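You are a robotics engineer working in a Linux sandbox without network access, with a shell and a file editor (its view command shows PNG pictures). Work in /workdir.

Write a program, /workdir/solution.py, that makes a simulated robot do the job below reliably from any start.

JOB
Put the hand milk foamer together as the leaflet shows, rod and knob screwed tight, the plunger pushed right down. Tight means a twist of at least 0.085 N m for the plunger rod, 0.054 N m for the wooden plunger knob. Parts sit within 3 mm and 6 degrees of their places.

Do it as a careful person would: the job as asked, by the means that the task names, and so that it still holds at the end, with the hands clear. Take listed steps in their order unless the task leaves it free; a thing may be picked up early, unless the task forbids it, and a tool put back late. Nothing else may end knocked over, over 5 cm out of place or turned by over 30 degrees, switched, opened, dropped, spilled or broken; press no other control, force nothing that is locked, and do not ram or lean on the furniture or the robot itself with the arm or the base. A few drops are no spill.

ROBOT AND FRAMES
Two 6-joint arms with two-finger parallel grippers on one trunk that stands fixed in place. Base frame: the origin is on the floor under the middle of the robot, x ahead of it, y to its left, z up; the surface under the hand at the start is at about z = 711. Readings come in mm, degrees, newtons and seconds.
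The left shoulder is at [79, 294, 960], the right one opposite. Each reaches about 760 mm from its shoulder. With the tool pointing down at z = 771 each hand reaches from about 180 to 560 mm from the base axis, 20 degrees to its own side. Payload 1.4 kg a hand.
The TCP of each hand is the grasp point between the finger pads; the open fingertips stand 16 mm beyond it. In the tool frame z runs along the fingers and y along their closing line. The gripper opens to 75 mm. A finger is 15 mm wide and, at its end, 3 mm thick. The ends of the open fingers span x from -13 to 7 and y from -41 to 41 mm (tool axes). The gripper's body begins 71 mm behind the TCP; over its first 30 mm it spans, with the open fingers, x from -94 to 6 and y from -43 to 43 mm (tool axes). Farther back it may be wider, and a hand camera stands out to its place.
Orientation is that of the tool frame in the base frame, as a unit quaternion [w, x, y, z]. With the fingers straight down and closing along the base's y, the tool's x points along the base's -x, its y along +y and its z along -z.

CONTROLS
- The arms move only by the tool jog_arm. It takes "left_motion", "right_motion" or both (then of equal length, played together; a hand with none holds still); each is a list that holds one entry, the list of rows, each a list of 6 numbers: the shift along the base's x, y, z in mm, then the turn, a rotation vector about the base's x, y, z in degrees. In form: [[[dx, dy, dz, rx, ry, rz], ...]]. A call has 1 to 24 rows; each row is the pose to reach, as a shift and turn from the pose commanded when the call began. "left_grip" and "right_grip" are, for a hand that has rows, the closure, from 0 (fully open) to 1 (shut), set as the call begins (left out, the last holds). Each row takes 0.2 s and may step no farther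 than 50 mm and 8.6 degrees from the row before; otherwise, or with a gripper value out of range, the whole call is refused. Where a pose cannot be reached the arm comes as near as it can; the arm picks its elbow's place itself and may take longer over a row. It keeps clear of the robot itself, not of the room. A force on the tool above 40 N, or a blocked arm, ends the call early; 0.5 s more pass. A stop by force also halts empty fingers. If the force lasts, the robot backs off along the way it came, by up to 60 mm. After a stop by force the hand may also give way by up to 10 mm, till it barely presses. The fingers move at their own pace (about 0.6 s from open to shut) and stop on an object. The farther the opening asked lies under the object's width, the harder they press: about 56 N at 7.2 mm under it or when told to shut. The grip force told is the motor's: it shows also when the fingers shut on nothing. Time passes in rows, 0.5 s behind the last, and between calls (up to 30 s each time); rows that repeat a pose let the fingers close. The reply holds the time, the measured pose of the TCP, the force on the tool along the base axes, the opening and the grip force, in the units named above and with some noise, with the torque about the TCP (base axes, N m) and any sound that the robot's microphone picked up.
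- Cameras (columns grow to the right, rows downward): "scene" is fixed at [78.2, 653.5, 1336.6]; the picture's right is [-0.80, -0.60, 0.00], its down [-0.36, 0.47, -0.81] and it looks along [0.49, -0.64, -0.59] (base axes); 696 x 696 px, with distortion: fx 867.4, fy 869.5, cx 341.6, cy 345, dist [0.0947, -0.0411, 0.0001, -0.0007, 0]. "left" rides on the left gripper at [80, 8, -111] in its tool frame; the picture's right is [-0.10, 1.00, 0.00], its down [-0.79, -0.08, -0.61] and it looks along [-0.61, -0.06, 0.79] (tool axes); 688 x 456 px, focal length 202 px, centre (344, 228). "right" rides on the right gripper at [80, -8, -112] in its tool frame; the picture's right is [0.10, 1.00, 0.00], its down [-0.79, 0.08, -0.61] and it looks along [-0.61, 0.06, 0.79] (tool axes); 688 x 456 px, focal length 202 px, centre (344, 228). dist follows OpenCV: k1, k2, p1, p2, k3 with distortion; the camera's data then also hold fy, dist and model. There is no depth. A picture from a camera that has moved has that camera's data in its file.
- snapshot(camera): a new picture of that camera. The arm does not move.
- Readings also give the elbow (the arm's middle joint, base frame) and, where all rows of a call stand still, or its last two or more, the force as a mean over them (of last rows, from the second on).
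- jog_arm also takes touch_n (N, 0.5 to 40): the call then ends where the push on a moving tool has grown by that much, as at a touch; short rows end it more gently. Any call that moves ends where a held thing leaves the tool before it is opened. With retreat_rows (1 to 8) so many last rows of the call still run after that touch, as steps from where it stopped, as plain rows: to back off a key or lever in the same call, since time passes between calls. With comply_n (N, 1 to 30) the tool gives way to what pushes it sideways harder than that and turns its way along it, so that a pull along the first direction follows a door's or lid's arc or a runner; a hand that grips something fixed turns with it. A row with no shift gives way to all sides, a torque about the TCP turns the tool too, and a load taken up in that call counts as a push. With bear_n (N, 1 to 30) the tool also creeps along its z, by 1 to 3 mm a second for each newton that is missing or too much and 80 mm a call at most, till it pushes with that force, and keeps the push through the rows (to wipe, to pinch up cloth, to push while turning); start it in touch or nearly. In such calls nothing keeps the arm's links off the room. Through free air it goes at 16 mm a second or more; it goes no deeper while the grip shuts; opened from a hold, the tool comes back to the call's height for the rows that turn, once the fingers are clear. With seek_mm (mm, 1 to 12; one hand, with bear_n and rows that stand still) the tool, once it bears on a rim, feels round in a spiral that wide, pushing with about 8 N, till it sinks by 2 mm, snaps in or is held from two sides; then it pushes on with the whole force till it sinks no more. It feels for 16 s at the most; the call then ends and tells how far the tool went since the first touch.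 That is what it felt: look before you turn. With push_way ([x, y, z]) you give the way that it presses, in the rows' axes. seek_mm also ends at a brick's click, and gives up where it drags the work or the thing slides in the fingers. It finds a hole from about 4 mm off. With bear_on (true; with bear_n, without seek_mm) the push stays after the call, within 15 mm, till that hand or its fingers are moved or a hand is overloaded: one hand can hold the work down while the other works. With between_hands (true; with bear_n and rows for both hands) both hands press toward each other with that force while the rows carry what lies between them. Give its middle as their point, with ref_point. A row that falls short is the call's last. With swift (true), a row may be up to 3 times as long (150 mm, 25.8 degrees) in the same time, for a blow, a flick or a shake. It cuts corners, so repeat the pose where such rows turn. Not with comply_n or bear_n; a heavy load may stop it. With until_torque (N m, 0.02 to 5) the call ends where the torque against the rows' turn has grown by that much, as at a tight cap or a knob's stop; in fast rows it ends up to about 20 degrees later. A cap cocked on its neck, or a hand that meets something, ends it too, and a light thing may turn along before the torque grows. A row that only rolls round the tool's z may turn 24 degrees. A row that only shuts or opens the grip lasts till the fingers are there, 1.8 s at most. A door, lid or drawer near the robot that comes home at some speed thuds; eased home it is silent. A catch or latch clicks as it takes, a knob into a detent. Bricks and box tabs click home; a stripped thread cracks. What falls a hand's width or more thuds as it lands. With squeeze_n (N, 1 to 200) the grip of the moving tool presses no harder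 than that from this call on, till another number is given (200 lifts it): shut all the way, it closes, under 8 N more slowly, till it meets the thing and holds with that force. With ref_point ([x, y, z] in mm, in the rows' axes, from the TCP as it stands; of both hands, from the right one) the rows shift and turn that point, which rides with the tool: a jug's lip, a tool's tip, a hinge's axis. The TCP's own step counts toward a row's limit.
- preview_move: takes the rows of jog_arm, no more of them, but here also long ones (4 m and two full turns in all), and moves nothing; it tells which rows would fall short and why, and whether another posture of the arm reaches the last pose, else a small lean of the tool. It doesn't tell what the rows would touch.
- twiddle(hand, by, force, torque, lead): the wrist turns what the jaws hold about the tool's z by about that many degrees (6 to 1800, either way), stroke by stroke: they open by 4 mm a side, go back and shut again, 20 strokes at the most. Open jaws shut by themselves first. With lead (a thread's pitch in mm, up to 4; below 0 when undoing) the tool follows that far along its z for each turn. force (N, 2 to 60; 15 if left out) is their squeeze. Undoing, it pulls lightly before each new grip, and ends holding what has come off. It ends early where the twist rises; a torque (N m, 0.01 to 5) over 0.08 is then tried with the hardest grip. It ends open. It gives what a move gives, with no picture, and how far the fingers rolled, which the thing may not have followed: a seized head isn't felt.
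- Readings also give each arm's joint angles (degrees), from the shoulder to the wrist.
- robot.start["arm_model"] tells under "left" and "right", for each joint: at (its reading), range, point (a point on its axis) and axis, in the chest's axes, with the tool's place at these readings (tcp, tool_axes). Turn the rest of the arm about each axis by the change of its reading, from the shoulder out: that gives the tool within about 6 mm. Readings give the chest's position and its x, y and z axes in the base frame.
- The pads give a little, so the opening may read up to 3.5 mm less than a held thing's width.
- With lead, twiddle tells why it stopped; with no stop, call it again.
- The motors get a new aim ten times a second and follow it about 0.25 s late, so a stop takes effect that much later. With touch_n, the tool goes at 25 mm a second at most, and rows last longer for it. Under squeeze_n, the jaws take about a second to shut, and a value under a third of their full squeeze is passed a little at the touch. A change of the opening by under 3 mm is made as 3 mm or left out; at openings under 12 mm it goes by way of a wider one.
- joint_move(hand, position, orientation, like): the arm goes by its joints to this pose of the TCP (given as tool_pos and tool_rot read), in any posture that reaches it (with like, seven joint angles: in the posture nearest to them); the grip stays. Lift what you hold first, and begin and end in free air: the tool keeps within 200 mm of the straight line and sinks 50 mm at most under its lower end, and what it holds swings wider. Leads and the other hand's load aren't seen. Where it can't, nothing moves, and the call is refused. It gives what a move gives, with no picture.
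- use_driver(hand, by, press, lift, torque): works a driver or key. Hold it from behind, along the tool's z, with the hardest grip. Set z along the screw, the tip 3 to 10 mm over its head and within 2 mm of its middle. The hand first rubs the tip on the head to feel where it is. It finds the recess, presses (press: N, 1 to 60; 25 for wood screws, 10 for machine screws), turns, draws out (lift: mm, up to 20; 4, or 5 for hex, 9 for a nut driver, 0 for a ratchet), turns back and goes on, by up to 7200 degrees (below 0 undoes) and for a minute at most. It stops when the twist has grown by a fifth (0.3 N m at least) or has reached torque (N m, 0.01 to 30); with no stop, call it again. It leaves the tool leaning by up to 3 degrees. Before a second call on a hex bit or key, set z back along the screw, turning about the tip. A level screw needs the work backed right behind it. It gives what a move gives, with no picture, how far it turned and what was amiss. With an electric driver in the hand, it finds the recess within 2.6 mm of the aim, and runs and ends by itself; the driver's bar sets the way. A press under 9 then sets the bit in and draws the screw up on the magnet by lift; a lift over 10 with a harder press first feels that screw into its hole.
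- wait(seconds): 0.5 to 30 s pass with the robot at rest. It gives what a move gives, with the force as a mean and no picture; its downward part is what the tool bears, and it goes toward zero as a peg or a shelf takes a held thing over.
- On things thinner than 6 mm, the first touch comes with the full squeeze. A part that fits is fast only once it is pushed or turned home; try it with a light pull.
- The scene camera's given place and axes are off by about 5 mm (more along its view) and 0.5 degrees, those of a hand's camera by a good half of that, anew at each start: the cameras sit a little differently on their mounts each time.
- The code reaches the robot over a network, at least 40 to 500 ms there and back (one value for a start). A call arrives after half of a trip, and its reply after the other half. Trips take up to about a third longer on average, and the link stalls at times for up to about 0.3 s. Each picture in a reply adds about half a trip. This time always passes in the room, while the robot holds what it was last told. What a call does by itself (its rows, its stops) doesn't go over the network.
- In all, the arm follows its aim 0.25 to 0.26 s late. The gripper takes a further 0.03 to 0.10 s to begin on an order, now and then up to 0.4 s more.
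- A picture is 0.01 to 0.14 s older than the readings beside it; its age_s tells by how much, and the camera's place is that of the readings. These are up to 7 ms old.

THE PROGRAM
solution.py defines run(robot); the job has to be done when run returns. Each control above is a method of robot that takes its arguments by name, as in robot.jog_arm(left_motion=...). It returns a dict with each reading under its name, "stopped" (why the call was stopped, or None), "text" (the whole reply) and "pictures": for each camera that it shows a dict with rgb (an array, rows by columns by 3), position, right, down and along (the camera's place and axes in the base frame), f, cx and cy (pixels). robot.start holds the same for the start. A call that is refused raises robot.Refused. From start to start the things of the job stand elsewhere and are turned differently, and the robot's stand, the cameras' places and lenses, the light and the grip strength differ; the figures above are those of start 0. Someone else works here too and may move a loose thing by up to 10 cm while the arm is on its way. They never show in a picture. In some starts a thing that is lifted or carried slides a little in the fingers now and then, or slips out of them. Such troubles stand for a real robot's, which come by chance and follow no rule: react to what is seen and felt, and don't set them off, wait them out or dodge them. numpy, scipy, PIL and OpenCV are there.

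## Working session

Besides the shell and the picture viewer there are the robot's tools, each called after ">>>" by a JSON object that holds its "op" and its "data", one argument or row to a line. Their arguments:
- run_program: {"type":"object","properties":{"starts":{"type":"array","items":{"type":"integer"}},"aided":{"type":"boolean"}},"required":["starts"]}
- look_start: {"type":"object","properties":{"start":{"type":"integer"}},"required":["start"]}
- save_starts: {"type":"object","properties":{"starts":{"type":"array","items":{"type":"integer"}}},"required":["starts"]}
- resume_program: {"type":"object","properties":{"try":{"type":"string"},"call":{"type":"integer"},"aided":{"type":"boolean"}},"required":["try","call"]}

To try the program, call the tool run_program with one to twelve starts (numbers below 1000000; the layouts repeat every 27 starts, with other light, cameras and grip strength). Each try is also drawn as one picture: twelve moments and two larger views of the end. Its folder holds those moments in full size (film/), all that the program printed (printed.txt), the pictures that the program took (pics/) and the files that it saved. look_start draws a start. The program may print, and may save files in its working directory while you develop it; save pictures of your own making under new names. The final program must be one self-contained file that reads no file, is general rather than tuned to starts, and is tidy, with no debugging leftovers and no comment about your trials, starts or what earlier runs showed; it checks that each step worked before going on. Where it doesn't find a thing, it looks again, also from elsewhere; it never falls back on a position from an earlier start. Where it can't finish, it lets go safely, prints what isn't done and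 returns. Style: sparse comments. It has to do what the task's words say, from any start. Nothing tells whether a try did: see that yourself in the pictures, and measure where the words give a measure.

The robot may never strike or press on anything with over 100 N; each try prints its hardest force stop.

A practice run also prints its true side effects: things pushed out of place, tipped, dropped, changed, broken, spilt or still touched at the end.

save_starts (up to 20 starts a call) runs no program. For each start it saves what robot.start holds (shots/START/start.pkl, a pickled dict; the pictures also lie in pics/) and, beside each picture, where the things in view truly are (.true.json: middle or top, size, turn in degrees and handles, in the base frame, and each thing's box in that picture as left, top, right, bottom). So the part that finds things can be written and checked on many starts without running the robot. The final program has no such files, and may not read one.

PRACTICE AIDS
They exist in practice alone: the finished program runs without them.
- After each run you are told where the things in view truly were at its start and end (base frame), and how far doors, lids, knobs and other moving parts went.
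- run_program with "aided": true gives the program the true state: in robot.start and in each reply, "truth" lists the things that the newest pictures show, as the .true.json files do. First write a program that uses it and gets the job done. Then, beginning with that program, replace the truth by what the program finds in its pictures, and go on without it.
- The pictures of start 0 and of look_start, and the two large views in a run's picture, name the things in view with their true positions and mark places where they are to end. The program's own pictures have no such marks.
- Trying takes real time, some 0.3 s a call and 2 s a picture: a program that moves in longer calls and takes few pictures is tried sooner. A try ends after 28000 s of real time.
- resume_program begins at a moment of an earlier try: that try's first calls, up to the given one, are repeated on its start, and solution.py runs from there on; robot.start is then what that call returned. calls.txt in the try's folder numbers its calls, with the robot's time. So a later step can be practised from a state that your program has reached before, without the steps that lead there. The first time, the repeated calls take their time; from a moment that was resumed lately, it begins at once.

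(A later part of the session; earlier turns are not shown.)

```bash
cd /workdir && cat src/f_handling*
```

```text
# ---------------------------------------------------------------- picking up, fitting and putting down

# Where a thing is gripped: the part, the height of the fingers' lowest corner on it, and its width there.
HOLDS = {
    'holder': (('holder', 12, 67.5), ('handle', 62, 16.6)),
    'beaker': (('beaker', 85, 60),),
    'plate': (('plate', 1.2, 52),),
    'black disc': (('black disc', -5, 52),),
    'spacer': (('spacer', 1.2, 17.8),),
    'red disc': (('red disc', -5, 52),),
    'rod': (('rod', 100, 6.2),),
    'lid': (('lid', 15.5, 22),),
    'knob': (('knob', 5, 26.7),),
}
SQUEEZE = {'holder': 200, 'handle': 200, 'rod': 45}
# Where a hole is felt for: along and across the camera's view, which tells distance least well.
PROBES = ((0, 0), (-1, 0), (1, 0), (-2, 0), (2, 0), (0, 0), (-3, 0), (3, 0), (-0.5, 1), (0.5, -1), (1.5, 1), (-1.5, -1),
          (-4, 0), (4, 0))
Way = collections.namedtuple('Way', 'merit arm pitch part low width pose')
Errand = collections.namedtuple('Errand', 'goal rises ignore')
Sweep = collections.namedtuple('Sweep', 'angle arm part low width grip')


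def hold(low, pitch):
    """The tool's pose on an upright thing, with the fingers' lowest corner at the height low."""
    across = pitch / 7.5 - 1
    drop = max((edge - across) * np.sin(pitch * RAD) for edge in (6.5, -5.9))
    return frame((low + drop) * UP, attitude(0, pitch)) @ inverse(frame([across, 0, 16]))


def opened(width, by=22):
    return min(FULL_WIDTH, width + by)


class Hands:
    def __init__(self, world, finder):
        self.world, self.finder = world, finder
        self.spot = Body(world.belief, 'table')
        self.way, self.held = None, None

    def ways(self, body):
        """All ways to grip a thing where it stands, best first."""
        w, found = self.world, []
        for name, low, width in HOLDS['rod' if w['rod'].parent is body else body.name]:
            part = w[name]
            low = max(low, TABLE + 1.2 - part.point()[2])
            for arm, pitch in itertools.product(w.arms, (0, 15, 30, 45)):
                for merit, T in w.stances(arm, part.point(), hold(low, pitch), (0, 45), width=opened(width),
                                          between=w.group(part) if name == 'plate' else [part]):
                    if body.name == 'holder':
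                        in_line = abs(T[:3, 1] @ unit(w['handle'].point() - body.point()))
                        merit += 3 * in_line if name == 'handle' else -5 if in_line < 0.7 else -np.inf
                    if merit > -np.inf:
                        found.append(Way(merit - pitch / 6, arm, pitch, part, low, width, T))
        return sorted(found, key=lambda way: -way.merit)

    def choose(self, body, errands):
        """The best way to grip a thing for the first of these errands that can be done, and the path to there."""
        w, kinds = self.world, {}
        for way in self.ways(body):
            kinds.setdefault((way.arm, way.pitch, way.part), way)
        for goal, rises, ignore in errands:
            rated = []
            for way in kinds.values():
                there = w.stances(way.arm, goal, shifted(way.pose, -body.point()), rises,
                                  width=opened(way.width, 16), ignore=ignore + w.group(body))
                rated += [way._replace(merit=way.merit + merit) for merit, _ in there[:1]]
            for way in sorted(rated, key=lambda way: -way.merit):
                path = w.plan(way.arm, shifted(way.pose, 45 * UP), width=opened(way.width))
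                if path:
                    return way, path
                del kinds[way.arm, way.pitch, way.part]
        raise Trouble(f'no hand can get at the {body.name}')

    def take(self, body, errands):
        way, path = self.choose(body, errands)
        w, arm, part = self.world, way.arm, way.part
        grip = shifted(way.pose, -part.point())
        w.make_room(arm)
        w.go(arm, path, opened(way.width))
        for rise in (16, 0):
            self.finder.confirm(arm, part)
            if norm(part.point() + grip[:3, 3] - way.pose[:3, 3]) > 12:
                raise Moved(f'the {body.name} stands aside')
            arm.slide(shifted(grip, part.point() + rise * UP), 10 if rise else 6)
        for _ in range(4):
            self.finder.confirm(arm, part)
            miss = part.point() + grip[:3, 3] - arm.pose()[:3, 3]
            if norm(miss * [1, 1, 1.4]) < 1.7:
                break
            arm.inch(arm.pose()[:3, 3], miss)
        self.shut(arm, part, way.width, SQUEEZE.get(part.name, 30))
        base, self.way, self.held = body.parent, way, body
        body.hand_to(arm)
        arm.slide(shifted(arm.pose(), 24 * UP), 6)
        if base:
            base.jolt(3)
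        self.check_grip(1.0)

    def shut(self, arm, part, width, squeeze):
        arm.grip(0, squeeze_n=squeeze)
        if not -4.5 < arm.width - width < 2.5:
            self.open_and_rise(arm, opened(width))
            part.jolt(4)
            raise Trouble(f'the fingers missed the {part.name}')

    def check_grip(self, shaken=0.0, *restless):
        """Looks how the held thing lies in the fingers, or finds that it has gone."""
        w, way, body = self.world, self.way, self.held
        if way.arm.width < way.width - 4.5:
            self.way = self.held = None
            body.settle(TABLE, 0)
            body.known = False
            raise Trouble(f'the {body.name} slipped out of the fingers')
        for amount in (shaken, 1, 2):
            pivot = carry(inverse(body.pose()), way.part.point(way.low + 6))
            if amount:
                body.loosen(amount * np.array([1.5, 1.5, 1.5, 1.5, 2, 1]), pivot)
            w.look(way.arm, *[body] * (amount > 0), *restless)
            if w.seen(body):
                return

    def upright(self):
        """The tool's pose, relative to the foot of what it holds, that stands that thing upright."""
        foot = self.held.point()
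        return shifted(turned(self.way.arm.pose(), swing(self.held.pose()[:3, 2], UP), foot), -foot)

    def bring(self, errand):
        """Carries the held thing to the highest of the errand's rises over its goal; False if that is out of reach."""
        w, arm, (goal, rises, ignore) = self.world, self.way.arm, errand
        for _, T in w.stances(arm, goal, self.upright(), rises, ignore=ignore, width=opened(self.way.width, 16))[:6]:
            path = w.plan(arm, shifted(T, rises[-1] * UP))
            if path:
                w.make_room(arm)
                w.go(arm, path)
                self.check_grip(0.5)
                return True
        return False

    def open_and_rise(self, arm, width):
        arm.grip(width, squeeze_n=200)
        above = self.world.raised(arm, arm.pose(), arm.pose()[2, 3] + 45)
        if above is not None:
            arm.slide(above)

    def let_go(self):
        way, self.way, self.held = self.way, None, None
        self.open_and_rise(way.arm, opened(way.width, 16))

    def set_down(self, errands):
        """Stands the held thing on the first of these places that is in reach."""
        arm, body = self.way.arm, self.held
        spot = next((errand.goal for errand in errands if self.bring(errand)), None)
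        if spot is None:
            raise Trouble(f'there is no room to put the {body.name} down')
        self.spot.put(None, frame(spot), np.zeros(6))
        self.hover(self.spot, 4, 3)
        self.check_grip()
        arm.inch(body.point(), (TABLE - 1.5 - body.point()[2]) * UP, learn=False)
        body.settle(TABLE, 1.5)
        self.let_go()
        self.finder.confirm(arm, body)

    def over(self, target, height):
        """The tool's pose that holds its load on the target's axis at that height."""
        foot = self.held.point()
        T = turned(self.way.arm.pose(), swing(self.held.pose()[:3, 2], target.pose()[:3, 2]), foot)
        return shifted(T, target.point(height) - foot)

    def hover(self, target, height, within, aside=0.0):
        arm, body = self.way.arm, self.held
        for count in range(7):
            miss = target.point(height) + aside - body.point()
            lean = rotvec(swing(body.pose()[:3, 2], target.pose()[:3, 2]))
            if norm(miss[:2]) < within and abs(miss[2]) < 1 and norm(lean) < 1.5:
                return
            if (norm(miss) > 5 or norm(lean) > 2.5) and count < 3:
                arm.slide(shifted(self.over(target, height + 2), aside), 4)
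                self.check_grip()
            else:
                arm.inch(body.point(), miss * min(1, 5 / norm(miss)), lean)

    def watch(self, target, dragged, play=None):
        """Looks at the held thing after it has touched its target. Gives where its foot is on the target."""
        target.jolt(dragged)
        if play:
            self.held.tie(target, play)
        self.check_grip(0, target.root())
        return self.held.seen_from(target)

    def sink(self, target, mouth, enough):
        """Lets the held thing down on the target's mouth for as long as it goes deeper. Gives where its foot gets to."""
        foot, least = self.held.seen_from(target), 0.2
        for count in itertools.count():
            self.way.arm.inch(self.held.point(), -np.clip(foot[2] - mouth + 4, 4, 7) * UP, learn=False)
            foot = self.watch(target, 1.2)
            depth = mouth - foot[2]
            if not (least < depth < enough or count == 0 and depth < -1):
                return foot
            least = max(depth + 1.5, least)

    def caught(self, target, fit):
        """Lifts the held thing to see whether the plunger comes along, and sets it back unless that stays behind.
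        Gives None if the picture does not tell."""
        w, arm, body = self.world, self.way.arm, self.held
        start = arm.pose()
        arm.slide(shifted(start, (25 if target is w['plate'] else 42) * UP), 6)
        plunger = [b for b in w.group(w['plate']) if b.name != 'lid']
        stayed, risen = w.compare(w.snap(arm), plunger, body.point() - target.point(fit.seat))
        verdict = None if max(stayed, risen) < 0.22 else bool(risen > stayed)
        if verdict is not False:
            arm.slide(start, 4)
            arm.inch(body.point(), np.clip(fit.seat - 1.5 - body.seen_from(target)[2], -5, 0) * UP, learn=False)
        self.watch(target, 2.5)
        return verdict

    def enter(self, target, fit):
        """Feels for the target's mouth with the held thing, at one point after another, till it goes on."""
        arm, body, start, unsure = self.way.arm, self.held, target.point(), 0
        threaded = fit.mouth - fit.seat < 5
        view = unit((body.point() - arm.camera()[:3, 3]) * [1, 1, 0])
        for along, across in PROBES:
            aim = target, fit.mouth + 2 + 1.5 * threaded, 0.45 * fit.play, fit.play * (along * view + across * np.cross(UP, view))
            self.hover(*aim)
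            self.watch(target, 0.5)
            self.hover(*aim)
            foot = self.sink(target, fit.mouth, min(5.5, 0.7 * (fit.mouth - fit.seat)))
            verdict = self.caught(target, fit) if threaded else fit.mouth - foot[2] > 5.5 or None
            unsure += verdict is None and foot[2] - fit.seat < 1.1 and norm(foot[:2]) < 1.8
            if verdict or unsure == 3:
                return
            if verdict is None:
                arm.inch(body.point(), (3 + np.clip(fit.mouth - foot[2], 1, 4)) * UP, learn=False)
                self.watch(target, 0.7)
            if norm(target.point() - start) > 20:
                break
        self.withdraw(target, fit)

    def withdraw(self, target, fit):
        self.way.arm.slide(self.over(target, fit.mouth + 15), 6)
        raise Trouble(f'the {self.held.name} does not go on the {target.name}')

    def lower(self, target, height, play):
        """Slides the held thing along the target's axis down to that height. Gives how far short it stays."""
        now = self.held.seen_from(target)[2]
        for _ in range(2 + int((now - height) / 30)):
            if now > height + 1.5:
                self.way.arm.slide(self.over(target, max(height, now - 35)), 4)
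                now = self.watch(target, 1.5, play)[2]
        return now - height

    def arc(self, arm, about, angle, start, step):
        count = int(abs(angle) / step) + 1
        path = [arm.solve(turned(start, rot(UP * angle * k / count), about)) for k in range(1, count + 1)]
        return list(itertools.takewhile(lambda q: q is not None, path))

    def sweep(self, part, low, width, pitches):
        """The widest clear sweep of a hand round a part that it grips at the height low, or None."""
        w, best = self.world, None
        for arm, pitch in itertools.product(w.arms, pitches):
            ahead = np.arctan2(*(part.point() - arm.shoulder)[1::-1]) / RAD
            grips = [frame(R=rot([0, 0, ahead + yaw])) @ hold(low, pitch) for yaw in range(-105, 106, 10)]
            poses = [shifted(grip, part.point()) for grip in grips]
            outward, angle = unit((part.point() - arm.shoulder) * [1, 1, 0]), -10
            for grip, T, gap in zip(grips, poses, w.clearance(arm, poses, opened(width), between=[part])):
                fine = gap > 10 and all(arm.solve(shifted(T, d), 1) is not None for d in (8 * outward, -6 * UP))
                angle = angle + 10 if fine else -10
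                above = [shifted(T, h * UP) for h in np.linspace(10, part.shape.height - low + 25, 5)]
                if (angle > (best.angle if best else 20) and arm.solve(above[-1], 1) is not None
                        and w.clearance(arm, above, opened(width), between=[part]).min() > 7):
                    best = Sweep(angle, arm, part, low, width, grip)
        return best

    def go_round(self, sweep):
        self.world.make_room(sweep.arm)
        self.world.travel(sweep.arm, shifted(sweep.grip, sweep.part.point() + 18 * UP), width=opened(sweep.width))
        self.finder.confirm(sweep.arm, sweep.part)

    def stroke(self, sweep, press, angle):
        """Turns a part clockwise while pressing it down, and swings back open. Gives the turn and the twist met."""
        arm, part, angle = sweep.arm, sweep.part, min(angle, sweep.angle)
        arm.slide(shifted(sweep.grip, part.point()), 6)
        self.shut(arm, part, sweep.width, 200)
        start, swift, twists = arm.pose(), angle > 100, []
        axis = carry(start, carry(inverse(start), part.point(sweep.low + 8)) * [1, 0, 1])
        path = self.arc(arm, axis, -angle, start, 11 if swift else 4)
        arm.lean(0, press)
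        for piece in np.array_split(path, 1 if swift else 3) if len(path) > 2 else ():
            arm.follow(piece, turn=13, press=press, rest=False, swift=swift)
            twists.append(arm.torque[2])
        arm.lean(press, 0)
        arm.grip(opened(sweep.width))
        back = rotvec(start[:3, :3] @ arm.pose()[:3, :3].T)[2] % 360
        part.jolt(2.5)
        if not twists or back > 300:
            raise Trouble(f'the {part.name} is out of reach')
        arm.follow(self.arc(arm, axis, back, arm.pose(), 14) or [arm.q], turn=16, swift=True)
        return back, np.mean(twists[-2:])
```

```bash
cd /workdir && cat src/d_world*
```

```text
# ---------------------------------------------------------------- the table and what is on it

FOUND, SURE = 0.42, 0.56
SEEN = 0.12
MARGIN = 18.0
ALOFT = 930.0
FINGER_SKIN = np.array([[5 + a * (back - 5), b * thick * (1 - 0.4 * a), z]
                        for z, back, thick in ((16, -7, 3), (6, -16, 4.5), (-6, -25, 7), (-18, -32, 10), (-30, -40, 15),
                                               (-42, -48, 20), (-54, -75, 25), (-64, -94, 25))
                        for a in (0, 0.33, 0.67, 1) for b in (0, 1)])
PALM_SKIN = np.vstack([box_points(np.linspace(-94, 6, 8), np.linspace(-46, 46, 7), (-62, -96)),
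                       box_points((-74, -44, -14), (-30, 0, 30), (-125, -160, -200)),
                       box_points((10, 30, 50), (-10, 10), (-114,)),
                       box_points((68, 96), (-20, 0, 20), (-104, -130))])


class World:
    def __init__(self, robot):
        self.robot, self.belief = robot, Belief()
        self.arms = [Arm(robot, self.belief, side) for side in ('left', 'right')]
        self.left, self.right = self.arms
        self.things = {name: Body(self.belief, name, shape) for name, shape in SHAPES.items()}
        self.fixtures = {}
        self.front, self.back, self.left_end = 300.0, 740.0, 460.0

    def __getitem__(self, name):
        return self.things[name]

    def present(self):
        return [b for b in self.things.values() if b.known and b.root().known]

    def group(self, body):
        return [b for b in self.present() if b.rides_on(body)]

    def gaps(self, body, spots):
        """The room left round a thing if it stood at each of these spots."""
        solids = [(b.shape, b.pose()) for b in self.present() if not b.rides_on(body)] + list(self.fixtures.values())
        return np.min([np.full(len(spots), 500.0)] + [shape.distance(carry(inverse(T), spots + h * UP))
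                       for shape, T in solids for h in (5, 25, 60)], 0) - body.shape.radius

    def calibrate(self, arm, pictures):
        """Finds how the camera truly sits on the hand, from the fingers in several pictures laid over each other."""
        blend = Picture({'rgb': np.mean([p.rgb for p in pictures], 0), 'f': pictures[0].f,
                         'cx': pictures[0].centre[0] + 0.5, 'cy': pictures[0].centre[1] + 0.5})
        rows = carry_rows(inverse(arm.told_mount), finger_outline(arm.width))
        e = blend.match(rows, np.zeros(3), np.diag(np.square([3, 3, 3, 0.25, 0.25, 0.25])))[0]
        arm.mount = arm.told_mount @ inverse(frame(e[:3], rot(e[3:])))

    def take_room(self, arm, picture):
        def doubt():
            J = arm.jacobian(np.zeros(3))[3:]
            return J, J @ self.belief.P @ J.T

        J, S = doubt()
        R = arm.camera()[:3, :3]
        turn, noise = picture.room_turn(R, S)
        if turn @ np.linalg.solve(S + noise, turn) > 20:
            return
        H, R = np.linalg.inv(noise), rot(turn) @ R
        if norm(turn) > 1:
            self.belief.update(J, H, H @ turn, narrow=False)
        self.belief.update(doubt()[0], H, H @ rotvec(R @ arm.camera()[:3, :3].T))

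    def snap(self, arm, picture=None):
        """Takes a picture, or one taken at the present posture, and works out the camera's pose for it."""
        picture = picture or arm.picture()
        self.take_room(arm, picture)
        picture.camera = arm.camera()
        return picture

    @staticmethod
    def unhidden(rows, eye, solids):
        for shape, T in solids:
            X, spot = carry(inverse(T), rows[:, :3]), carry(inverse(T), eye)
            ray, middle = unit(X - spot), shape.height / 2 * UP - spot
            near = norm(np.cross(ray, middle), axis=1) < np.hypot(shape.radius, shape.height / 2)
            if near.any():
                near[near] = shape.hides(X[near], spot)
                rows = rows[~near]
        return rows

    def edges_of(self, body, camera, picture):
        """The edges of a thing that the picture should show, in the camera's frame, and their share of all."""
        T = body.pose()
        eye = carry(inverse(T), camera[:3, 3])
        rows = carry_rows(T, body.shape.outline(eye, max(0.8, 2 * norm(eye - body.shape.height / 2 * UP) / picture.f)))
        solids = [(b.shape, b.pose()) for b in self.present() if b is not body and not b.shape.clear]
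        shown = self.unhidden(rows[picture.shows(carry(inverse(camera), rows[:, :3]))], camera[:3, 3], solids)
        return carry_rows(inverse(camera), shown), len(shown) / max(len(rows), 1)

    def template(self, picture, bodies, move, screens=()):
        """The edges and coloured dots of some things after a move, in the camera's frame; none from behind glass."""
        eye, edges, dots = picture.camera[:3, 3], [], []
        solids = [(b.shape, move @ b.pose()) for b in bodies] + [(b.shape, b.pose()) for b in screens]
        for i, (shape, T) in enumerate(solids[:len(bodies)]):
            spot, others = carry(inverse(T), eye), solids[:i] + solids[i + 1:]
            rows = shape.outline(spot, np.clip(3 * norm(spot) / picture.f, 2, shape.radius / 2 + 2))
            rows[:, 6] = np.where(rows[:, 6] < 0, 2, shape.clear)
            # Glass is known by its printed lines from near by, and by its tint from afar.
            lined = shape.clear and norm(spot - shape.height / 2 * UP) < 200
            edges.append(self.unhidden(carry_rows(T, rows[lined | (rows[:, 6] < 2)]), eye, others))
            dots.append(self.unhidden(carry_rows(T, shape.patches(spot)[:0 if lined else None]), eye, others))
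        edges, dots = (carry_rows(inverse(picture.camera), np.vstack(rows)) for rows in (edges, dots))
        return edges[::1 + len(edges) // 200], dots

    def mask(self, picture, body):
        """The pixels in which a standing thing is not confused with others."""
        drums = [carry(inverse(picture.camera) @ b.pose(), drum) for b in self.present()
                 if not b.rides_on(body) and (b.parent or not b.shape.clear) for drum in b.shape.skin()]
        return picture.without(X for X in drums if X[:, 2].min() > 20)

    def rate(self, picture, body, move, shifts, free):
        """How well a thing, with all that is on it, would fit if it were moved and then shifted by each of shifts."""
        edges, dots = self.template(picture, self.group(body), move)
        return picture.rate(edges, dots, shifts @ picture.camera[:3, :3], free)

    def compare(self, picture, bodies, shift):
        """The scores of the edges that show only if these things have stayed, and only if they have shifted."""
        screens = [b for b in self.present() if b not in bodies]
        cases = [self.template(picture, bodies, move, screens)[0] for move in (np.eye(4), frame(shift))]
        span, scores = np.arange(-2, 2.1, 0.5), []
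        for edges, rival in (cases, cases[::-1]):
            apart = norm(picture.project(edges[:, None, :3]) - picture.project(rival[:, :3]), axis=2)
            edges = edges[apart.min(1, initial=9) > 3]
            scores.append(picture.rate(edges, np.zeros((0, 7)), box_points(span, span, [0]), picture.free)[0].max())
        return scores

    def track(self, arm, picture, body):
        """Looks for a thing round its believed pose, as it may slide in the fingers or be dragged on the table.
        Gives the score there, or None if it is out of view."""
        if body.parent:
            tool, span, free = body.parent.pose(), np.arange(-12, 12.1, 1.2), picture.free
            shifts, pivot = box_points(span, [0], span) @ tool[:3, :3].T, carry(tool, [0, 0, 10])
            angles = np.arange(-36, 37, 3.0)
            moves = [turned(np.eye(4), rot(angle * tool[:3, 1]), pivot) for angle in angles]
        else:
            span, free = np.arange(-16, 16.1), self.mask(picture, body)
            shifts, angles, moves = box_points(span, span, [0]), np.zeros(1), [np.eye(4)]
        score, shown = np.moveaxis([self.rate(picture, body, move, shifts, free) for move in moves], 1, 0)
        far = np.hypot(norm(shifts, axis=1), angles[:, None] / 2)
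        if shown.flat[far.argmin()] < 0.15:
            return None
        i, j = np.unravel_index(np.argmax(score * (1 - far / 150)), score.shape)
        here = score[far < 1.8].max()
        if score[i, j] > max(SEEN, 1.15 * here):
            before, move = self.agreement(arm, picture, body), shifted(moves[i], shifts[j])
            doubts = self.belief.P.copy()
            body.move(move)
            body.loosen([1.5, 1.5, 1.5, 1, 2, 1] if body.parent else [1, 1, 0, 0, 0, 0])
            if self.agreement(arm, picture, body) >= before + (0.12 if body.parent else 0):
                return score[i, j]
            body.move(inverse(move))
            self.belief.P = doubts
        return here

    def agreement(self, arm, picture, body):
        return sum(self.measure(arm, picture, b, learn=False) or 0 for b in self.group(body))

    def measure(self, arm, picture, body, learn=True):
        """Fits one thing in a picture. Gives the share of its edges that were found, or None if it is out of view."""
        camera, middle = arm.camera(), body.point(body.shape.height / 2)
        rows, visible = self.edges_of(body, camera, picture)
        if len(rows) < 14 or visible < 0.2:
            return None
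        J = np.kron(np.eye(2), camera[:3, :3].T) @ (body.jacobian(middle) - arm.jacobian(middle))
        S = J @ self.belief.P @ J.T
        e, H, g, share = picture.match(rows, carry(inverse(camera), middle), S, body.shape.clear)
        if e @ (g - H @ e) > 30:
            share = min(share, 0.3)
        if learn and share > FOUND:
            # A held thing looks the same in every picture, so further ones add little.
            weight = 1 / (1 + body.root().repeats) ** 2 if body.rides_on(arm) else 1
            self.belief.update(J, weight * H, weight * g)
        return share

    def look(self, arm, *restless, picture=None):
        """Takes a picture into the filter, and notes for each thing how well it was where it is believed to be."""
        picture = self.snap(arm, picture)
        for body in restless:
            body.score = self.track(arm, picture, body)
        shown = {b: len(self.edges_of(b, picture.camera, picture)[0]) for b in self.present()
                 if norm(b.point() - picture.camera[:3, 3]) < 480}
        for body in self.things.values():
            body.match = None
        for body in sorted(filter(shown.get, shown), key=lambda b: (b.shape.clear, np.trace(b.doubt(arm)[:3, :3]) / shown[b])):
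            body.match = self.measure(arm, picture, body)
        for body in shown:
            body.repeats += body.parent is arm and self.seen(body)
        picture.camera = arm.camera()
        return picture

    def seen(self, body, least=FOUND):
        return any((b.match or 0) > least for b in self.group(body))

    def clearance(self, arm, poses, width=None, ignore=(), between=()):
        """The least gap for each tool pose between the hand, with what it holds, and everything else."""
        poses = np.array(poses).reshape(-1, 4, 4)
        fingers = np.vstack(both_fingers(FINGER_SKIN, arm.width if width is None else width))
        tool = inverse(arm.pose())
        held = [carry(tool @ b.pose(), drum) for b in self.group(arm) for drum in b.shape.skin()]
        skin = np.vstack([PALM_SKIN, fingers] + held)
        X = np.einsum('nij,kj->nki', poses[:, :3, :3], skin) + poses[:, None, :3, 3]
        gap = X[:, :len(PALM_SKIN), 2].min(1) - TABLE
        wrist, along = poses[:, :3] @ [-44, 0, -166, 1], poses[:, :3, 2]
        out = unit((wrist - arm.shoulder) * [1, 1, 0])
        knuckle = wrist - 74 * unit(out * np.sum(out * along, 1, keepdims=True) + UP * along)
        for shape, T in self.fixtures.values():
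            for joint in (wrist, knuckle, knuckle - 80 * out):
                gap = np.minimum(gap, shape.distance(carry(inverse(T), joint)) - 42)
        solids = [(b.shape, b.pose(), b in between) for b in self.present() if not b.rides_on(arm) and b not in ignore]
        for shape, T, gripped in solids + [(shape, T, False) for shape, T in self.fixtures.values()]:
            Y = X[:, :len(PALM_SKIN)] if gripped else X
            gap = np.minimum(gap, shape.distance(carry(inverse(T), Y.reshape(-1, 3))).reshape(len(Y), -1).min(1))
        return gap

    def raised(self, arm, T, z):
        """The pose T lifted to the height z, and drawn in toward the shoulder as far as the reach demands."""
        inward = unit((arm.shoulder - T[:3, 3]) * [1, 1, 0])
        for pull in range(0, 160, 15):
            via = shifted(T, max(z - T[2, 3], 0) * UP + pull * inward)
            if arm.solve(via, 1) is not None:
                return via
        return None

    def route(self, arm, start, T, z, radius):
        """Joint waypoints up from start to the height z, across (drawn in to radius, if given) and down to T."""
        rising = z > start[2, 3] + 1
        a, b = self.raised(arm, start, z) if rising else start, self.raised(arm, T, z)
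        if a is None or b is None:
            return None
        turns = [b]
        if radius:
            outs = [(via[:3, 3] - arm.shoulder) * [1, 1, 0] for via in (a, b)]
            a_in, b_in = (shifted(via, unit(out) * min(radius - norm(out), 0)) for via, out in zip((a, b), outs))
            climb = b[2, 3] - a[2, 3]
            turns = [a_in, shifted(a_in, climb * UP) if climb > 0 else shifted(b_in, -climb * UP), b_in, b]
        up, down = arm.line(a, start, 20) if rising else [arm.q], arm.line(T, b, 20)
        turns = [arm.solve(via) for via in turns]
        if up is None or down is None or any(q is None for q in turns):
            return None
        return up, up[-1:] + turns, down

    def plan(self, arm, T, floor=TABLE, width=None):
        """Joint waypoints to the true pose T by the lowest way above the floor that is clear, or None."""
        start, best = arm.pose(), (-np.inf, None)
        ends = np.minimum(self.clearance(arm, [start, T], width) - 3, MARGIN)
        low, high = sorted([start[2, 3], T[2, 3]])
        heights = np.arange(max(low, floor), max(high + 80, TABLE + 330), 24)
        for radius, z in itertools.product((None, 420, 330), heights):
            route = self.route(arm, start, T, z, radius)
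            if route is None:
                continue
            up, turns, down = route
            across = [arm.pose(q) for a, b in zip(turns, turns[1:])
                      for q in np.linspace(a, b, int(np.abs((b - a) * [4, 3, 3, 2, 2, 1]).max() / 6) + 2)]
            steps = norm(np.diff([P[:3, 3] for P in across], axis=0), axis=1) + 1
            along = np.r_[0, np.cumsum(steps)]
            need = np.minimum(MARGIN, np.minimum(ends[0] + along / 3, ends[1] + (along[-1] - along) / 3))
            gap = self.clearance(arm, [arm.pose(q) for q in up] + across + [arm.pose(q) for q in down], width)
            spare = np.min(gap - np.r_[[ends[0]] * len(up), need, [ends[1]] * len(down)])
            if spare > best[0] and gap.min() > min(4, *ends):
                best = spare, up + turns[1:] + down
            if spare >= 0:
                break
        return best[1]

    def go(self, arm, path, width=None):
        if arm.follow(path, width=width)['stopped']:
            raise Trouble(f'the {arm.side} hand was stopped on its way')

    def travel(self, arm, T, floor=TABLE, width=None):
        path = self.plan(arm, T, floor, width)
        if path is None:
            raise Trouble(f'there is no clear way for the {arm.side} hand')
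        self.go(arm, path, width)

    def park(self, arm):
        T = frame([290, 380 * arm.sign, 960], attitude(0, 10))
        if norm(arm.pose()[:3, 3] - T[:3, 3]) > 30:
            self.travel(arm, T, ALOFT)

    def make_room(self, arm):
        self.park(self.right if arm is self.left else self.left)

    def stances(self, arm, point, grip, rises, **how):
        """The pose grip (relative to an upright frame at point) turned to each way that is in reach and clear over
        the range of rises, as (merit, pose), best first."""
        ahead = np.arctan2(*(point - arm.shoulder)[1::-1]) / RAD + np.arctan2(*grip[:2, 1]) / RAD
        found = []
        for yaw in range(-120, 121, 10) if norm(point - arm.shoulder) < 800 else ():
            T = frame(point, rot([0, 0, ahead + yaw])) @ grip
            joints = [arm.solve(shifted(T, rise * UP), 1) for rise in rises]
            if all(q is not None for q in joints):
                room = min(np.min(np.minimum(q - LOWEST, HIGHEST - q)) for q in joints)
                found.append((min(room, 25) / 3 - abs(yaw) / 40, T))
        if not found:
            return []
        heights = np.linspace(rises[0], rises[-1], 2 + int((rises[-1] - rises[0]) / 20))
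        gaps = self.clearance(arm, [shifted(T, h * UP) for _, T in found for h in heights], **how)
        found = [(merit + min(gap, 20) / 2 - 2 * max(10 - gap, 0), T)
                 for (merit, T), gap in zip(found, gaps.reshape(len(found), -1).min(1)) if gap > 3]
        return sorted(found, key=lambda s: -s[0])
```

```bash
cd /workdir && cat src/e_finder* src/c_arm*
```

```text
# ---------------------------------------------------------------- finding things

# Two sets of poses from which the left hand sees the table: position, yaw and pitch. The right hand mirrors them.
LOOKOUTS = ((((400, 230, 960), -15, 25), ((380, 170, 960), -45, 10), ((380, 300, 960), 20, 30)),
            (((440, 300, 950), -35, 15), ((440, 90, 950), -10, 15), ((430, 160, 950), 35, 15)))
PEG_HEIGHT = 22.0
PLANT = Lathe((0, 0), (56, 0), (56, 90), (30, 90), (30, 250), (75, 250), (75, 380), (100, 380), (100, 620), (0, 620))
PEG = Lathe((0, 0), (6, 0), (6, 32), (0, 32))


class Finder:
    def __init__(self, world):
        self.world, self.calibrated = world, False

    def tour(self, lookouts):
        """Pictures of the whole table, each with the arm and the posture that it was taken at."""
        w, views = self.world, []
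        for arm in w.arms:
            w.make_room(arm)
            for (x, y, z), yaw, pitch in lookouts:
                w.travel(arm, frame([x, y * arm.sign, z], attitude(yaw * arm.sign, pitch)), ALOFT)
                views.append((arm, arm.q, arm.picture()))
            if not self.calibrated:
                w.calibrate(arm, [picture for owner, _, picture in views if owner is arm])
        w.park(w.right)
        self.calibrated = True
        self.replay(views, w.snap)
        return views

    def replay(self, views, use):
        now = [(arm, arm.q) for arm in self.world.arms]
        for arm, q, picture in views:
            arm.moved_to(q)
            use(arm, picture=picture)
            picture.maps.clear()
        for arm, q in now:
            arm.moved_to(q)

    def scan(self, pictures, body, xs, ys, z):
        """The best score for a thing on a grid at the height z, and its place."""
        w = self.world
        spots = box_points(xs, ys, [z]).reshape(len(xs), len(ys), 3)
        total, weight = np.zeros((2, len(xs), len(ys)))
        for picture in pictures:
            free, (score, shown) = w.mask(picture, body), np.zeros((2, len(xs), len(ys)))
            for i, j in itertools.product(range(0, len(xs), 30), range(0, len(ys), 30)):
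                cell = np.s_[i:i + 30, j:j + 30]
                X = spots[cell].reshape(-1, 3)
                if picture.shows(carry(inverse(picture.camera), X)).any():
                    rated = w.rate(picture, body, frame(X.mean(0) - body.point()), X - X.mean(0), free)
                    score[cell], shown[cell] = np.reshape(rated, (2, *score[cell].shape))
            shown *= shown > 0.3
            total += shown * (score + cv2.dilate(score, np.ones((5, 5))) * (len(pictures) > 1))
            weight += shown
        merit = (total / np.maximum(weight, 0.6 * min(len(pictures), 3)) / min(len(pictures), 2)).ravel()
        spots = spots.reshape(-1, 3)
        if z < TABLE + 5:
            merit[w.gaps(body, spots) < -8] = 0
        return merit.max(), spots[merit.argmax()]

    def locate(self, pictures, body, least, near=None):
        """Searches for a thing that stands upright, and puts it there if it scores well enough."""
        w, handle = self.world, self.world['handle']
        low, high, step = np.array([w.front, -480]), np.array([w.back, w.left_end]), 3.0
        if near is not None:
            low, high, step = np.maximum(low, near[:2] - 130), np.minimum(high, near[:2] + 130), 2.0
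        xs, ys = (np.arange(a, b, step) for a, b in zip(low, high))
        before = body.known, handle.known
        body.known, handle.known = True, handle.known and body is not handle.parent
        heights = (TABLE, TABLE + PEG_HEIGHT) if 'disc' in body.name else (TABLE,)
        score, spot = max((self.scan(pictures, body, xs, ys, z) for z in heights), key=lambda found: found[0])
        body.known, handle.known = before
        if score > least:
            body.put(None, frame(spot), [3, 3, 0.1 if spot[2] == TABLE else 0.5, 0.1, 0.1, 3])
            if body is w['holder']:
                self.find_handle(pictures)
        return score > least

    def find_handle(self, pictures):
        w, cup, handle = self.world, self.world['holder'], self.world['handle']
        handle.put(cup, frame([HANDLE_OUT, 0, 0]), [1, 0.1, 1, 0, 0, 0])
        merit = []
        for angle in range(0, 360, 30):
            move = turned(np.eye(4), rot(angle * UP), cup.point())
            shifts = np.array([(rot(a * UP) - np.eye(3)) @ (move @ handle.pose() - cup.pose())[:3, 3] for a in range(-15, 15, 2)])
            rated = [w.rate(p, handle, move, shifts, p.free) for p in pictures]
            merit += list(sum(score * shown for score, shown in rated) / (0.5 + sum(shown for _, shown in rated)))
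        cup.move(turned(np.eye(4), rot((2 * np.argmax(merit) - 15) * UP), cup.point()))

    def find_plant(self, pictures):
        """Finds the potted plant by the near side of its stems."""
        spots = box_points(np.arange(450, 800, 4), np.arange(-500, 500, 4), [TABLE])
        green = count = 0
        for p in pictures:
            X = carry(inverse(p.camera), spots[:, None] + box_points([-12], [0], np.arange(80, 160, 8)))
            green += np.sum(p.shows(X) * p.at(cv2.GaussianBlur(p.paint('green'), (0, 0), 2), p.project(X)), 1)
            count += p.shows(X).sum(1)
        merit = green / FULL / (count + 10)
        if merit.max() > 0.2:
            self.world.fixtures['plant'] = PLANT, frame(spots[merit.argmax()])

    @staticmethod
    def table_beyond(pictures, line, way):
        """How far the table top goes on from a line of points on it: to the first long edge that the pictures agree on."""
        offsets, votes = np.arange(-8, 130, 2.0), 0
        for p in pictures:
            X = carry(inverse(p.camera), line + offsets[:, None, None] * way)
            grey, shown = sample(p.soft, p.project(X)).mean(2), p.shows(X)
            steps = np.array([np.median(step[both]) if both.sum() > 30 else 0
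                              for step, both in zip(grey[3:] - grey[:-3], shown[3:] & shown[:-3])])
            votes += np.clip(steps, -10, 10)
        votes = np.abs(votes)
        return offsets[np.argmax(votes > 0.8 * votes.max())] + 3 if votes.max() > 15 else 0.0

    def find_bounds(self, pictures):
        w = self.world
        corners = np.array([b.point() + side * b.shape.radius for b in w.present() if not b.parent for side in (-1, 1)])
        (front, right, _), (back, left, _) = corners.min(0), corners.max(0)
        line = np.linspace([front, right - 150, TABLE], [front, left, TABLE], 120)
        w.front = front - self.table_beyond(pictures, line, [-1, 0, 0])
        line = np.linspace([w.front + 10, left, TABLE], [back, left, TABLE], 80)
        w.left_end = left + self.table_beyond(pictures, line, [0, 1, 0])
        w.back = max([back] + [T[0, 3] for _, T in w.fixtures.values()])
        w.fixtures['back'] = Block([0, -600, 0], [100, 600, 300]), frame([w.back + 25, 0, TABLE], rot([0, 15, 0]))

    def find_rest(self):
        w = self.world
        black, red = (w[name].point() * [1, 1, 0] + TABLE * UP for name in ('black disc', 'red disc'))
        board = frame((black + red) / 2, swing(np.array([1.0, 0, 0]), unit(black - red)))
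        w.fixtures.update({'rest': (Block([-82, -27, 0], [82, 27, 12]), board),
                           'black peg': (PEG, frame(black)), 'red peg': (PEG, frame(red))})

    def search(self, bodies):
        """Looks all over the table for things, and again from elsewhere for those not found."""
        w = self.world
        for lookouts in LOOKOUTS:
            views = self.tour(lookouts)
            pictures = [picture for _, _, picture in views]
            if 'plant' not in w.fixtures:
                self.find_plant(pictures)
            for body in bodies:
                if not body.known:
                    self.locate(pictures, body, 0.15)
            self.replay(views, w.look)
            missing = [body.name for body in bodies if not body.known]
            if not missing:
                return pictures
        raise Trouble(f'the {" and the ".join(missing)} cannot be seen standing on the table')

    def survey(self):
        w = self.world
        w['rod'].put(w['stand'], frame(6 * UP), [0.5, 0.5, 0.3, 1.5, 1.5, 0])
        pictures = self.search([b for b in w.things.values() if b.name not in ('handle', 'rod')])
        self.find_bounds(pictures)
        self.find_rest()

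    def find(self, body):
        if not body.root().known:
            self.search([body.root()])

    def confirm(self, arm, body):
        """Looks at a standing thing. Raises Moved if it is not where it was, having found it again if it can."""
        w, root = self.world, body.root()
        for _ in range(2):
            picture = w.look(arm, root)
            if root.score is None or w.seen(root, FOUND if root.score > SEEN else SURE):
                return
            root.jolt(2)
        if self.locate([picture], root, max(0.25, 1.3 * root.score), root.point()):
            w.look(arm, root)
        elif root.score > 1.5 * SEEN:
            return
        else:
            root.known = False
        raise Moved(f'the {root.name} is not where it was')

    def confirm_seat(self, arm, body):
        """Sees that a thing sits where it was put, from near by or else from all round."""
        w, sightings = self.world, []

        def look(arm, picture):
            w.look(arm, body.root(), picture=picture)
            sightings.append(w.seen(body, SURE))

        for _ in range(2):
            self.confirm(arm, body)
            if w.seen(body, SURE):
                return
            body.jolt(2.5)
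        views = self.tour(LOOKOUTS[0])
        self.replay(views, look)
        if sum(sightings) < 2 and self.locate([picture for _, _, picture in views], body, 0.25):
            raise Moved(f'the {body.name} has come off')
        if not any(sightings):
            raise Trouble(f'the {body.name} cannot be seen in its place')
# ---------------------------------------------------------------- the arms

LINKS = np.array([[20, 0, 0], [0, 0, 264], [245, 0, 60], [74, 0, 0], [0, 0, 0], [166.3, 0, -44]], float)
FLANGE = np.array([[0, 0, 1], [0, 1, 0], [-1, 0, 0]], float)
LOWEST = np.array([-140, -80, 30, -85, 5, -116])
HIGHEST = np.array([165, 114, 170, 85, 175, 116])
FRICTION = np.array([0.23, 0.9, 0.32, 0.18, 0.3, 0.25])
COARSENESS = np.array([0.8, 0.1, 0.8, 0.1, 0.1, 0.04])
STIFFNESS = np.array([80, 80, 80, 10, 10, 10]) * RAD
OFFSET_DOUBT = np.array([0.5, 0.5, 0.5, 3.5, 2.5, 2.5])
SAG = np.array([0, 0.04, 0.02, 0.4, 0.7, 0])
PLAY = np.array([0.1, 0, 0, 0.04, 0.05, 0])
PLAY_DOUBT = np.array([0.05, 0, 0, 0.04, 0.04, 0])
BORNE = np.triu(np.ones((6, 5)), -1) * [1.2, 0.9, 0.4, 0.35, 0.6] * 9.81e-3
DAMPING = 0.01
STRAIGHT = 13.8
FULL_WIDTH = 75.0
WANDER = np.array([0.05, 0.04, 0.04, 0.07, 0.06, 0.1, 0.35, 0.35, 0.35])


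class Arm:
    """One arm: its nominal kinematics, the errors on top of them as learnt from pictures, and plain moves."""

    def __init__(self, robot, belief, side):
        self.robot, self.belief, self.side = robot, belief, side
        self.sign = s = 1 if side == 'left' else -1
        self.shoulder = np.round(robot.start['chest position']) + [60, 300 * s, 0]
        self.axes = np.array([[0, 0, -s], [0, 1, 0], [0, 1, 0], [0, 1, 0], [0, 0, s], [-s, 0, 0]], float)
        along = unit(np.array([-0.609, -0.0597 * s, 0.7909]))
        right = unit(np.array([-0.0975 * s, 0.9952, 0]))
        right = unit(right - along * (right @ along))
        self.told_mount = frame([80, 7.8 * s, -110.9], np.c_[right, np.cross(along, right), along])
        self.mount = self.told_mount
        self.joint_slot = belief.add(np.c_[OFFSET_DOUBT, [0.12] * 6, [0.12] * 6, 0.3 * SAG, PLAY_DOUBT].ravel())
        self.base_slot = belief.add([30, 30, 30, 0.2, 0.2, 0.4, 1.5, 1.5, 1.5])
        self.tool_slot = belief.add([0.8, 0.4, 1.0, 0.2, 0.2, 0.2])
        belief.x[self.joint_slot] = np.c_[np.zeros((6, 3)), SAG, PLAY].ravel()
        belief.x[self.base_slot][3:6] = 0.2 * s, -0.45, 0
        belief.x[self.tool_slot][3:] = 0.07, -0.19, 0
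        self.wander_slot = belief.add(WANDER)
        self.q, self.lag, self.width, self.torque = None, 0.0, FULL_WIDTH, np.zeros(3)
        self.lead = np.array([-FRICTION, FRICTION])
        self.read(robot.start)
        self.aim = self.nominal(self.q)
        belief.update(self.jacobian(self.aim[:3, 3])[:3], np.eye(3) / 5 ** 2, np.zeros(3))

    def chain(self, q):
        p, R, points, axes = self.shoulder, np.eye(3), [], []
        for axis, link, angle in zip(self.axes, LINKS, q - [0, 0, 90, 0, 90, 0]):
            points.append(p)
            axes.append(R @ axis)
            R = R @ rot(axis * angle)
            p = p + R @ link
        return frame(p, R @ FLANGE), np.array(points), np.array(axes)

    def nominal(self, q):
        return self.chain(q)[0]

    def joints(self, T):
        """The readings for a nominal pose, or None."""
        R, s = T[:3, :3], self.sign
        wrist = T[:3, 3] - R @ [44, 0, 166.3] - self.shoulder
        az = np.arctan2(wrist[1], wrist[0]) / RAD
        Q = rot([0, 0, -az]) @ R
        pitch = (np.arctan2(-Q[2, 2], Q[0, 2]) / RAD + 90) % 360 - 90
        yaw = np.arcsin(np.clip(Q[1, 2], -1, 1)) / RAD
        M = (rot([0, pitch, 0]) @ rot([0, 0, yaw])).T @ Q
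        out = np.hypot(wrist[0], wrist[1]) - 20 - 74 * np.cos(pitch * RAD)
        up = wrist[2] + 74 * np.sin(pitch * RAD)
        upper, fore, span = 264.0, np.hypot(245, 60), np.hypot(out, up)
        if not upper - fore < span < upper + fore:
            return None
        q2 = 90 - (np.arctan2(up, out) + np.arccos((upper ** 2 + span ** 2 - fore ** 2) / (2 * upper * span))) / RAD
        q3 = 180 + (np.arctan2(60, 245) - np.arccos((upper ** 2 + fore ** 2 - span ** 2) / (2 * upper * fore))) / RAD
        return np.array([-s * az, q2, q3, pitch - q2 - q3 + 90, 90 + s * yaw, -s * np.arctan2(M[2, 1], M[1, 1]) / RAD])

    def error_terms(self, q):
        """What each joint's error depends on: its angle, its load and its play, and a seeming shift of the whole arm."""
        T, points, axes = self.chain(q)
        centres = np.vstack([(points[1:4] + points[2:5]) / 2, points[4] + np.outer([30, 90], T[:3, 2])])
        lever = BORNE @ centres - BORNE.sum(1)[:, None] * points
        load = lever[:, 0] * axes[:, 1] - lever[:, 1] * axes[:, 0]
        terms = np.c_[np.ones(6), np.sin(q * RAD), np.cos(q * RAD), load, np.r_[self.lag, np.tanh(load[1:] / 0.03)]]
        J = np.c_[np.cross(axes, T[:3, 3] - points) / 1000, axes]
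        return terms, J @ np.linalg.inv(J.T @ J + DAMPING ** 2 * np.eye(6))[:, :3] / 1000 / RAD

    def bend(self, q):
        """The part of the joints' errors that grows as the elbow straightens; it follows the posture only slowly."""
        return self.error_terms(q)[1] @ self.belief.x[self.base_slot][:3]

    def true_chain(self, q):
        x, (terms, give) = self.belief.x, self.error_terms(q)
        wander, base, tool = x[self.wander_slot], x[self.base_slot], x[self.tool_slot]
        q = q + np.sum(terms * x[self.joint_slot].reshape(terms.shape), 1) + wander[:6] + give @ base[:3]
        T, points, axes = self.chain(q)
        B = shifted(turned(np.eye(4), rot(base[3:6]), self.shoulder), base[6:] + wander[6:])
        return B @ T @ frame(tool[:3], rot(tool[3:])), carry(B, points), axes @ B[:3, :3].T

    def pose(self, q=None):
        return self.true_chain(self.q if q is None else q)[0]

    def camera(self):
        return self.pose() @ self.mount

    def jacobian(self, at):
        (T, points, axes), (terms, give) = self.true_chain(self.q), self.error_terms(self.q)
        each = np.c_[RAD * np.cross(axes, at - points), axes].T
        J = np.zeros((6, len(self.belief.x)))
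        J[:, self.joint_slot] = (each[:, :, None] * terms).reshape(6, -1)
        J[:, self.base_slot] = np.c_[each @ give, twist_map(np.eye(3), self.shoulder, at)[:, 3:], np.eye(6, 3)]
        J[:, self.tool_slot] = twist_map(T[:3, :3], T[:3, 3], at)
        J[:, self.wander_slot] = np.c_[each, np.eye(6, 3)]
        return J

    def solve(self, T, within=0.05):
        """The readings at which the tool truly has the pose T, or None."""
        guess = T @ inverse(self.pose()) @ self.nominal(self.q)
        if self.joints(guess) is None:
            guess = shifted(guess, 45 * unit(self.shoulder - T[:3, 3]))
        for _ in range(10):
            q = self.joints(guess)
            if q is None or np.any((q < LOWEST - 10) | (q > HIGHEST + 10)):
                return None
            error = inverse(self.pose(q)) @ T
            if norm(error[:3, 3]) + 3 * norm(rotvec(error[:3, :3])) < within:
                sound = np.all((q > LOWEST) & (q < HIGHEST)) and abs(self.bend(q)[2]) < 0.55 * (q[2] - STRAIGHT)
                return q if sound else None
            guess = guess @ error
        return None

    def moved_to(self, q):
        if self.q is not None:
            change = np.abs(q - self.q)
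            keep = np.exp(-np.r_[change[:6] / 25 + change.sum() / 300, [change.sum() / 150] * 3] - 0.002)
            self.belief.fade(self.wander_slot, keep, WANDER * np.sqrt(1 - keep ** 2))
            self.lag = float(np.clip(self.lag - (q - self.q)[0] / PLAY[0], -1, 1))
            self.belief.fade(self.wander_slot, 1.0, np.eye(9)[0] * min(0.06, 0.015 + 0.02 * change.sum()))
        self.q = q

    def read(self, reply):
        s = self.side
        q = np.delete(reply[s + '_joint angles'], 2)
        T, points, axes = self.chain(q)
        J = RAD * np.cross(axes, T[:3, 3] - points)
        self.moved_to(q + J @ np.linalg.solve(J.T @ J + 3 * np.eye(3), reply[s + '_tool_pos'] - T[:3, 3]))
        self.width = reply[s + '_gripper_width']
        self.torque = np.array(reply[s + '_torque'])

    def picture(self):
        picture = Picture(self.robot.snapshot(camera=self.side)['pictures'][self.side])
        picture.mask_hand(self.mount, self.width)
        return picture

    def send(self, aims, width=None, **options):
        """Commands a list of joint aims, one a row, in as many calls as it takes."""
        if width is not None:
            options[self.side + '_grip'] = float(np.clip(1 - width / FULL_WIDTH, 0, 1))
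        poses, last = [], self.aim
        for q in aims:
            T = self.nominal(q)
            shift, turn = T[:3, 3] - last[:3, 3], rotvec(T[:3, :3] @ last[:3, :3].T)
            count = int(max(norm(shift) / 45, norm(turn) / 8.2) / (3 if options.get('swift') else 1)) + 1
            poses += [frame(last[:3, 3] + shift * k / count, rot(turn * k / count) @ last[:3, :3])
                      for k in range(1, count + 1)]
            last = T
        while poses:
            size = 24
            while any(norm(rotvec(T[:3, :3] @ self.aim[:3, :3].T)) > 170 for T in poses[:size]):
                size -= 1
            part, poses = poses[:size], poses[size:]
            rows = [[*map(float, T[:3, 3] - self.aim[:3, 3]), *map(float, rotvec(T[:3, :3] @ self.aim[:3, :3].T))]
                    for T in part]
            reply = self.robot.jog_arm(**{self.side + '_motion': [rows]}, **options)
            self.read(reply)
            self.aim = part[-1]
            if reply['stopped']:
                self.aim = self.nominal(self.q)
                return reply
        return reply

    def leading(self, way):
        """How far each joint's aim has to lie ahead for it to move that way (-1 to 1) against its friction."""
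        return self.lead.mean(0) + way * (self.lead[1] - self.lead[0]) / 2

    def pressing(self, q, force):
        """How far the aims have to lie from the posture q for the tool to press straight down with that force."""
        if not force:
            return 0.0
        T, points, axes = self.true_chain(q)
        return -force * np.cross(axes, T[:3, 3] - points)[:, 2] / 1000 / STIFFNESS

    def follow(self, waypoints, step=30.0, turn=6.0, press=0.0, rest=True, **options):
        """Moves through joint waypoints and comes to rest."""
        path = [self.q]
        for q in waypoints:
            a, b = self.nominal(path[-1]), self.nominal(q)
            count = int(max(norm(b[:3, 3] - a[:3, 3]) / step, np.abs(q - path[-1]).max() / turn,
                            np.abs(self.bend(q) - self.bend(path[-1])).max() / 0.5)) + 1
            path += list(np.linspace(path[-1], q, count + 1)[1:])
        aims, way = [], np.zeros(6)
        for a, b in zip(path, path[1:]):
            way = np.clip(way + 25 * (b - a), -1, 1)
            aims.append(b + self.leading(way) + self.pressing(b, press))
        eased = aims[-1] + self.leading(0.3 * way) - self.leading(way)
        return self.send(aims + ([aims[-1]] * 3 + [eased] if rest else []), **options)

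    def lean(self, before, after, **options):
        """Changes the force with which the tool presses down, where it stands."""
        forces = np.linspace(before, after, 2 + int(abs(after - before) / 4))[1:]
        return self.send([self.q + self.leading(0) + self.pressing(self.q, f) for f in forces], **options)

    def nudge(self, change, learn=True, **options):
        """Moves the joints by a little, and learns their friction from where they stop."""
        start, way = self.q, np.sign(change) * (np.abs(change) > 0.02)
        aims = [start + change * t + self.leading(way * u) for t, u in ((0, 0.8), (0.4, 1), (0.8, 1), (1, 1), (1, 1), (1, 1))]
        reply = self.send(aims + [start + change + self.leading(0.3 * way)], **options)
        for j in np.flatnonzero(way * learn):
            self.lead[int(way[j] > 0), j] += 0.35 * np.clip((start + change - self.q)[j], -0.3, 0.3)
        return reply

    def inch(self, at, shift, turn=(0, 0, 0), **options):
        """Shifts a point by a few millimetres, with the joints that do so most finely."""
        weight = np.array([1, 1, 0.5, 0.2, 0.2, 0])
        A = self.rates(at) * weight[:, None]
        change = np.linalg.solve(A.T @ A + np.diag(COARSENESS ** 2), A.T @ (np.r_[shift, turn] * weight))
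        change[[0, 2]] *= np.abs(change[[0, 2]]) > 0.2
        free, fixed = [1, 3, 4, 5], A[:, [0, 2]] @ change[[0, 2]]
        A = A[:, free]
        change[free] = np.linalg.solve(A.T @ A + np.diag(COARSENESS[free] ** 2), A.T @ (np.r_[shift, turn] * weight - fixed))
        return self.nudge(change, **options)

    def rates(self, at):
        """The shift of a point and the turn for one degree of each joint, as columns."""
        _, points, axes = self.true_chain(self.q)
        return np.c_[RAD * np.cross(axes, at - points), axes].T

    def line(self, T, start=None, step=10.0):
        """Joint waypoints along the straight line to the true pose T, or None."""
        A = self.pose() if start is None else start
        shift, turn = T[:3, 3] - A[:3, 3], rotvec(T[:3, :3] @ A[:3, :3].T)
        count = int(max(norm(shift) / step, norm(turn) / 8)) + 1
        path = [self.solve(frame(A[:3, 3] + shift * k / count, rot(turn * k / count) @ A[:3, :3]))
                for k in range(1, count + 1)]
        return None if any(q is None for q in path) else path

    def slide(self, T, step=10.0, **options):
        path = self.line(T, step=max(step, 4))
        if path is None:
            raise Trouble(f'the {self.side} arm cannot reach')
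        return self.follow(path, step + 0.5, **options)

    def grip(self, width, **options):
        q = self.joints(self.aim)
        return self.send([q], width, **options)
```

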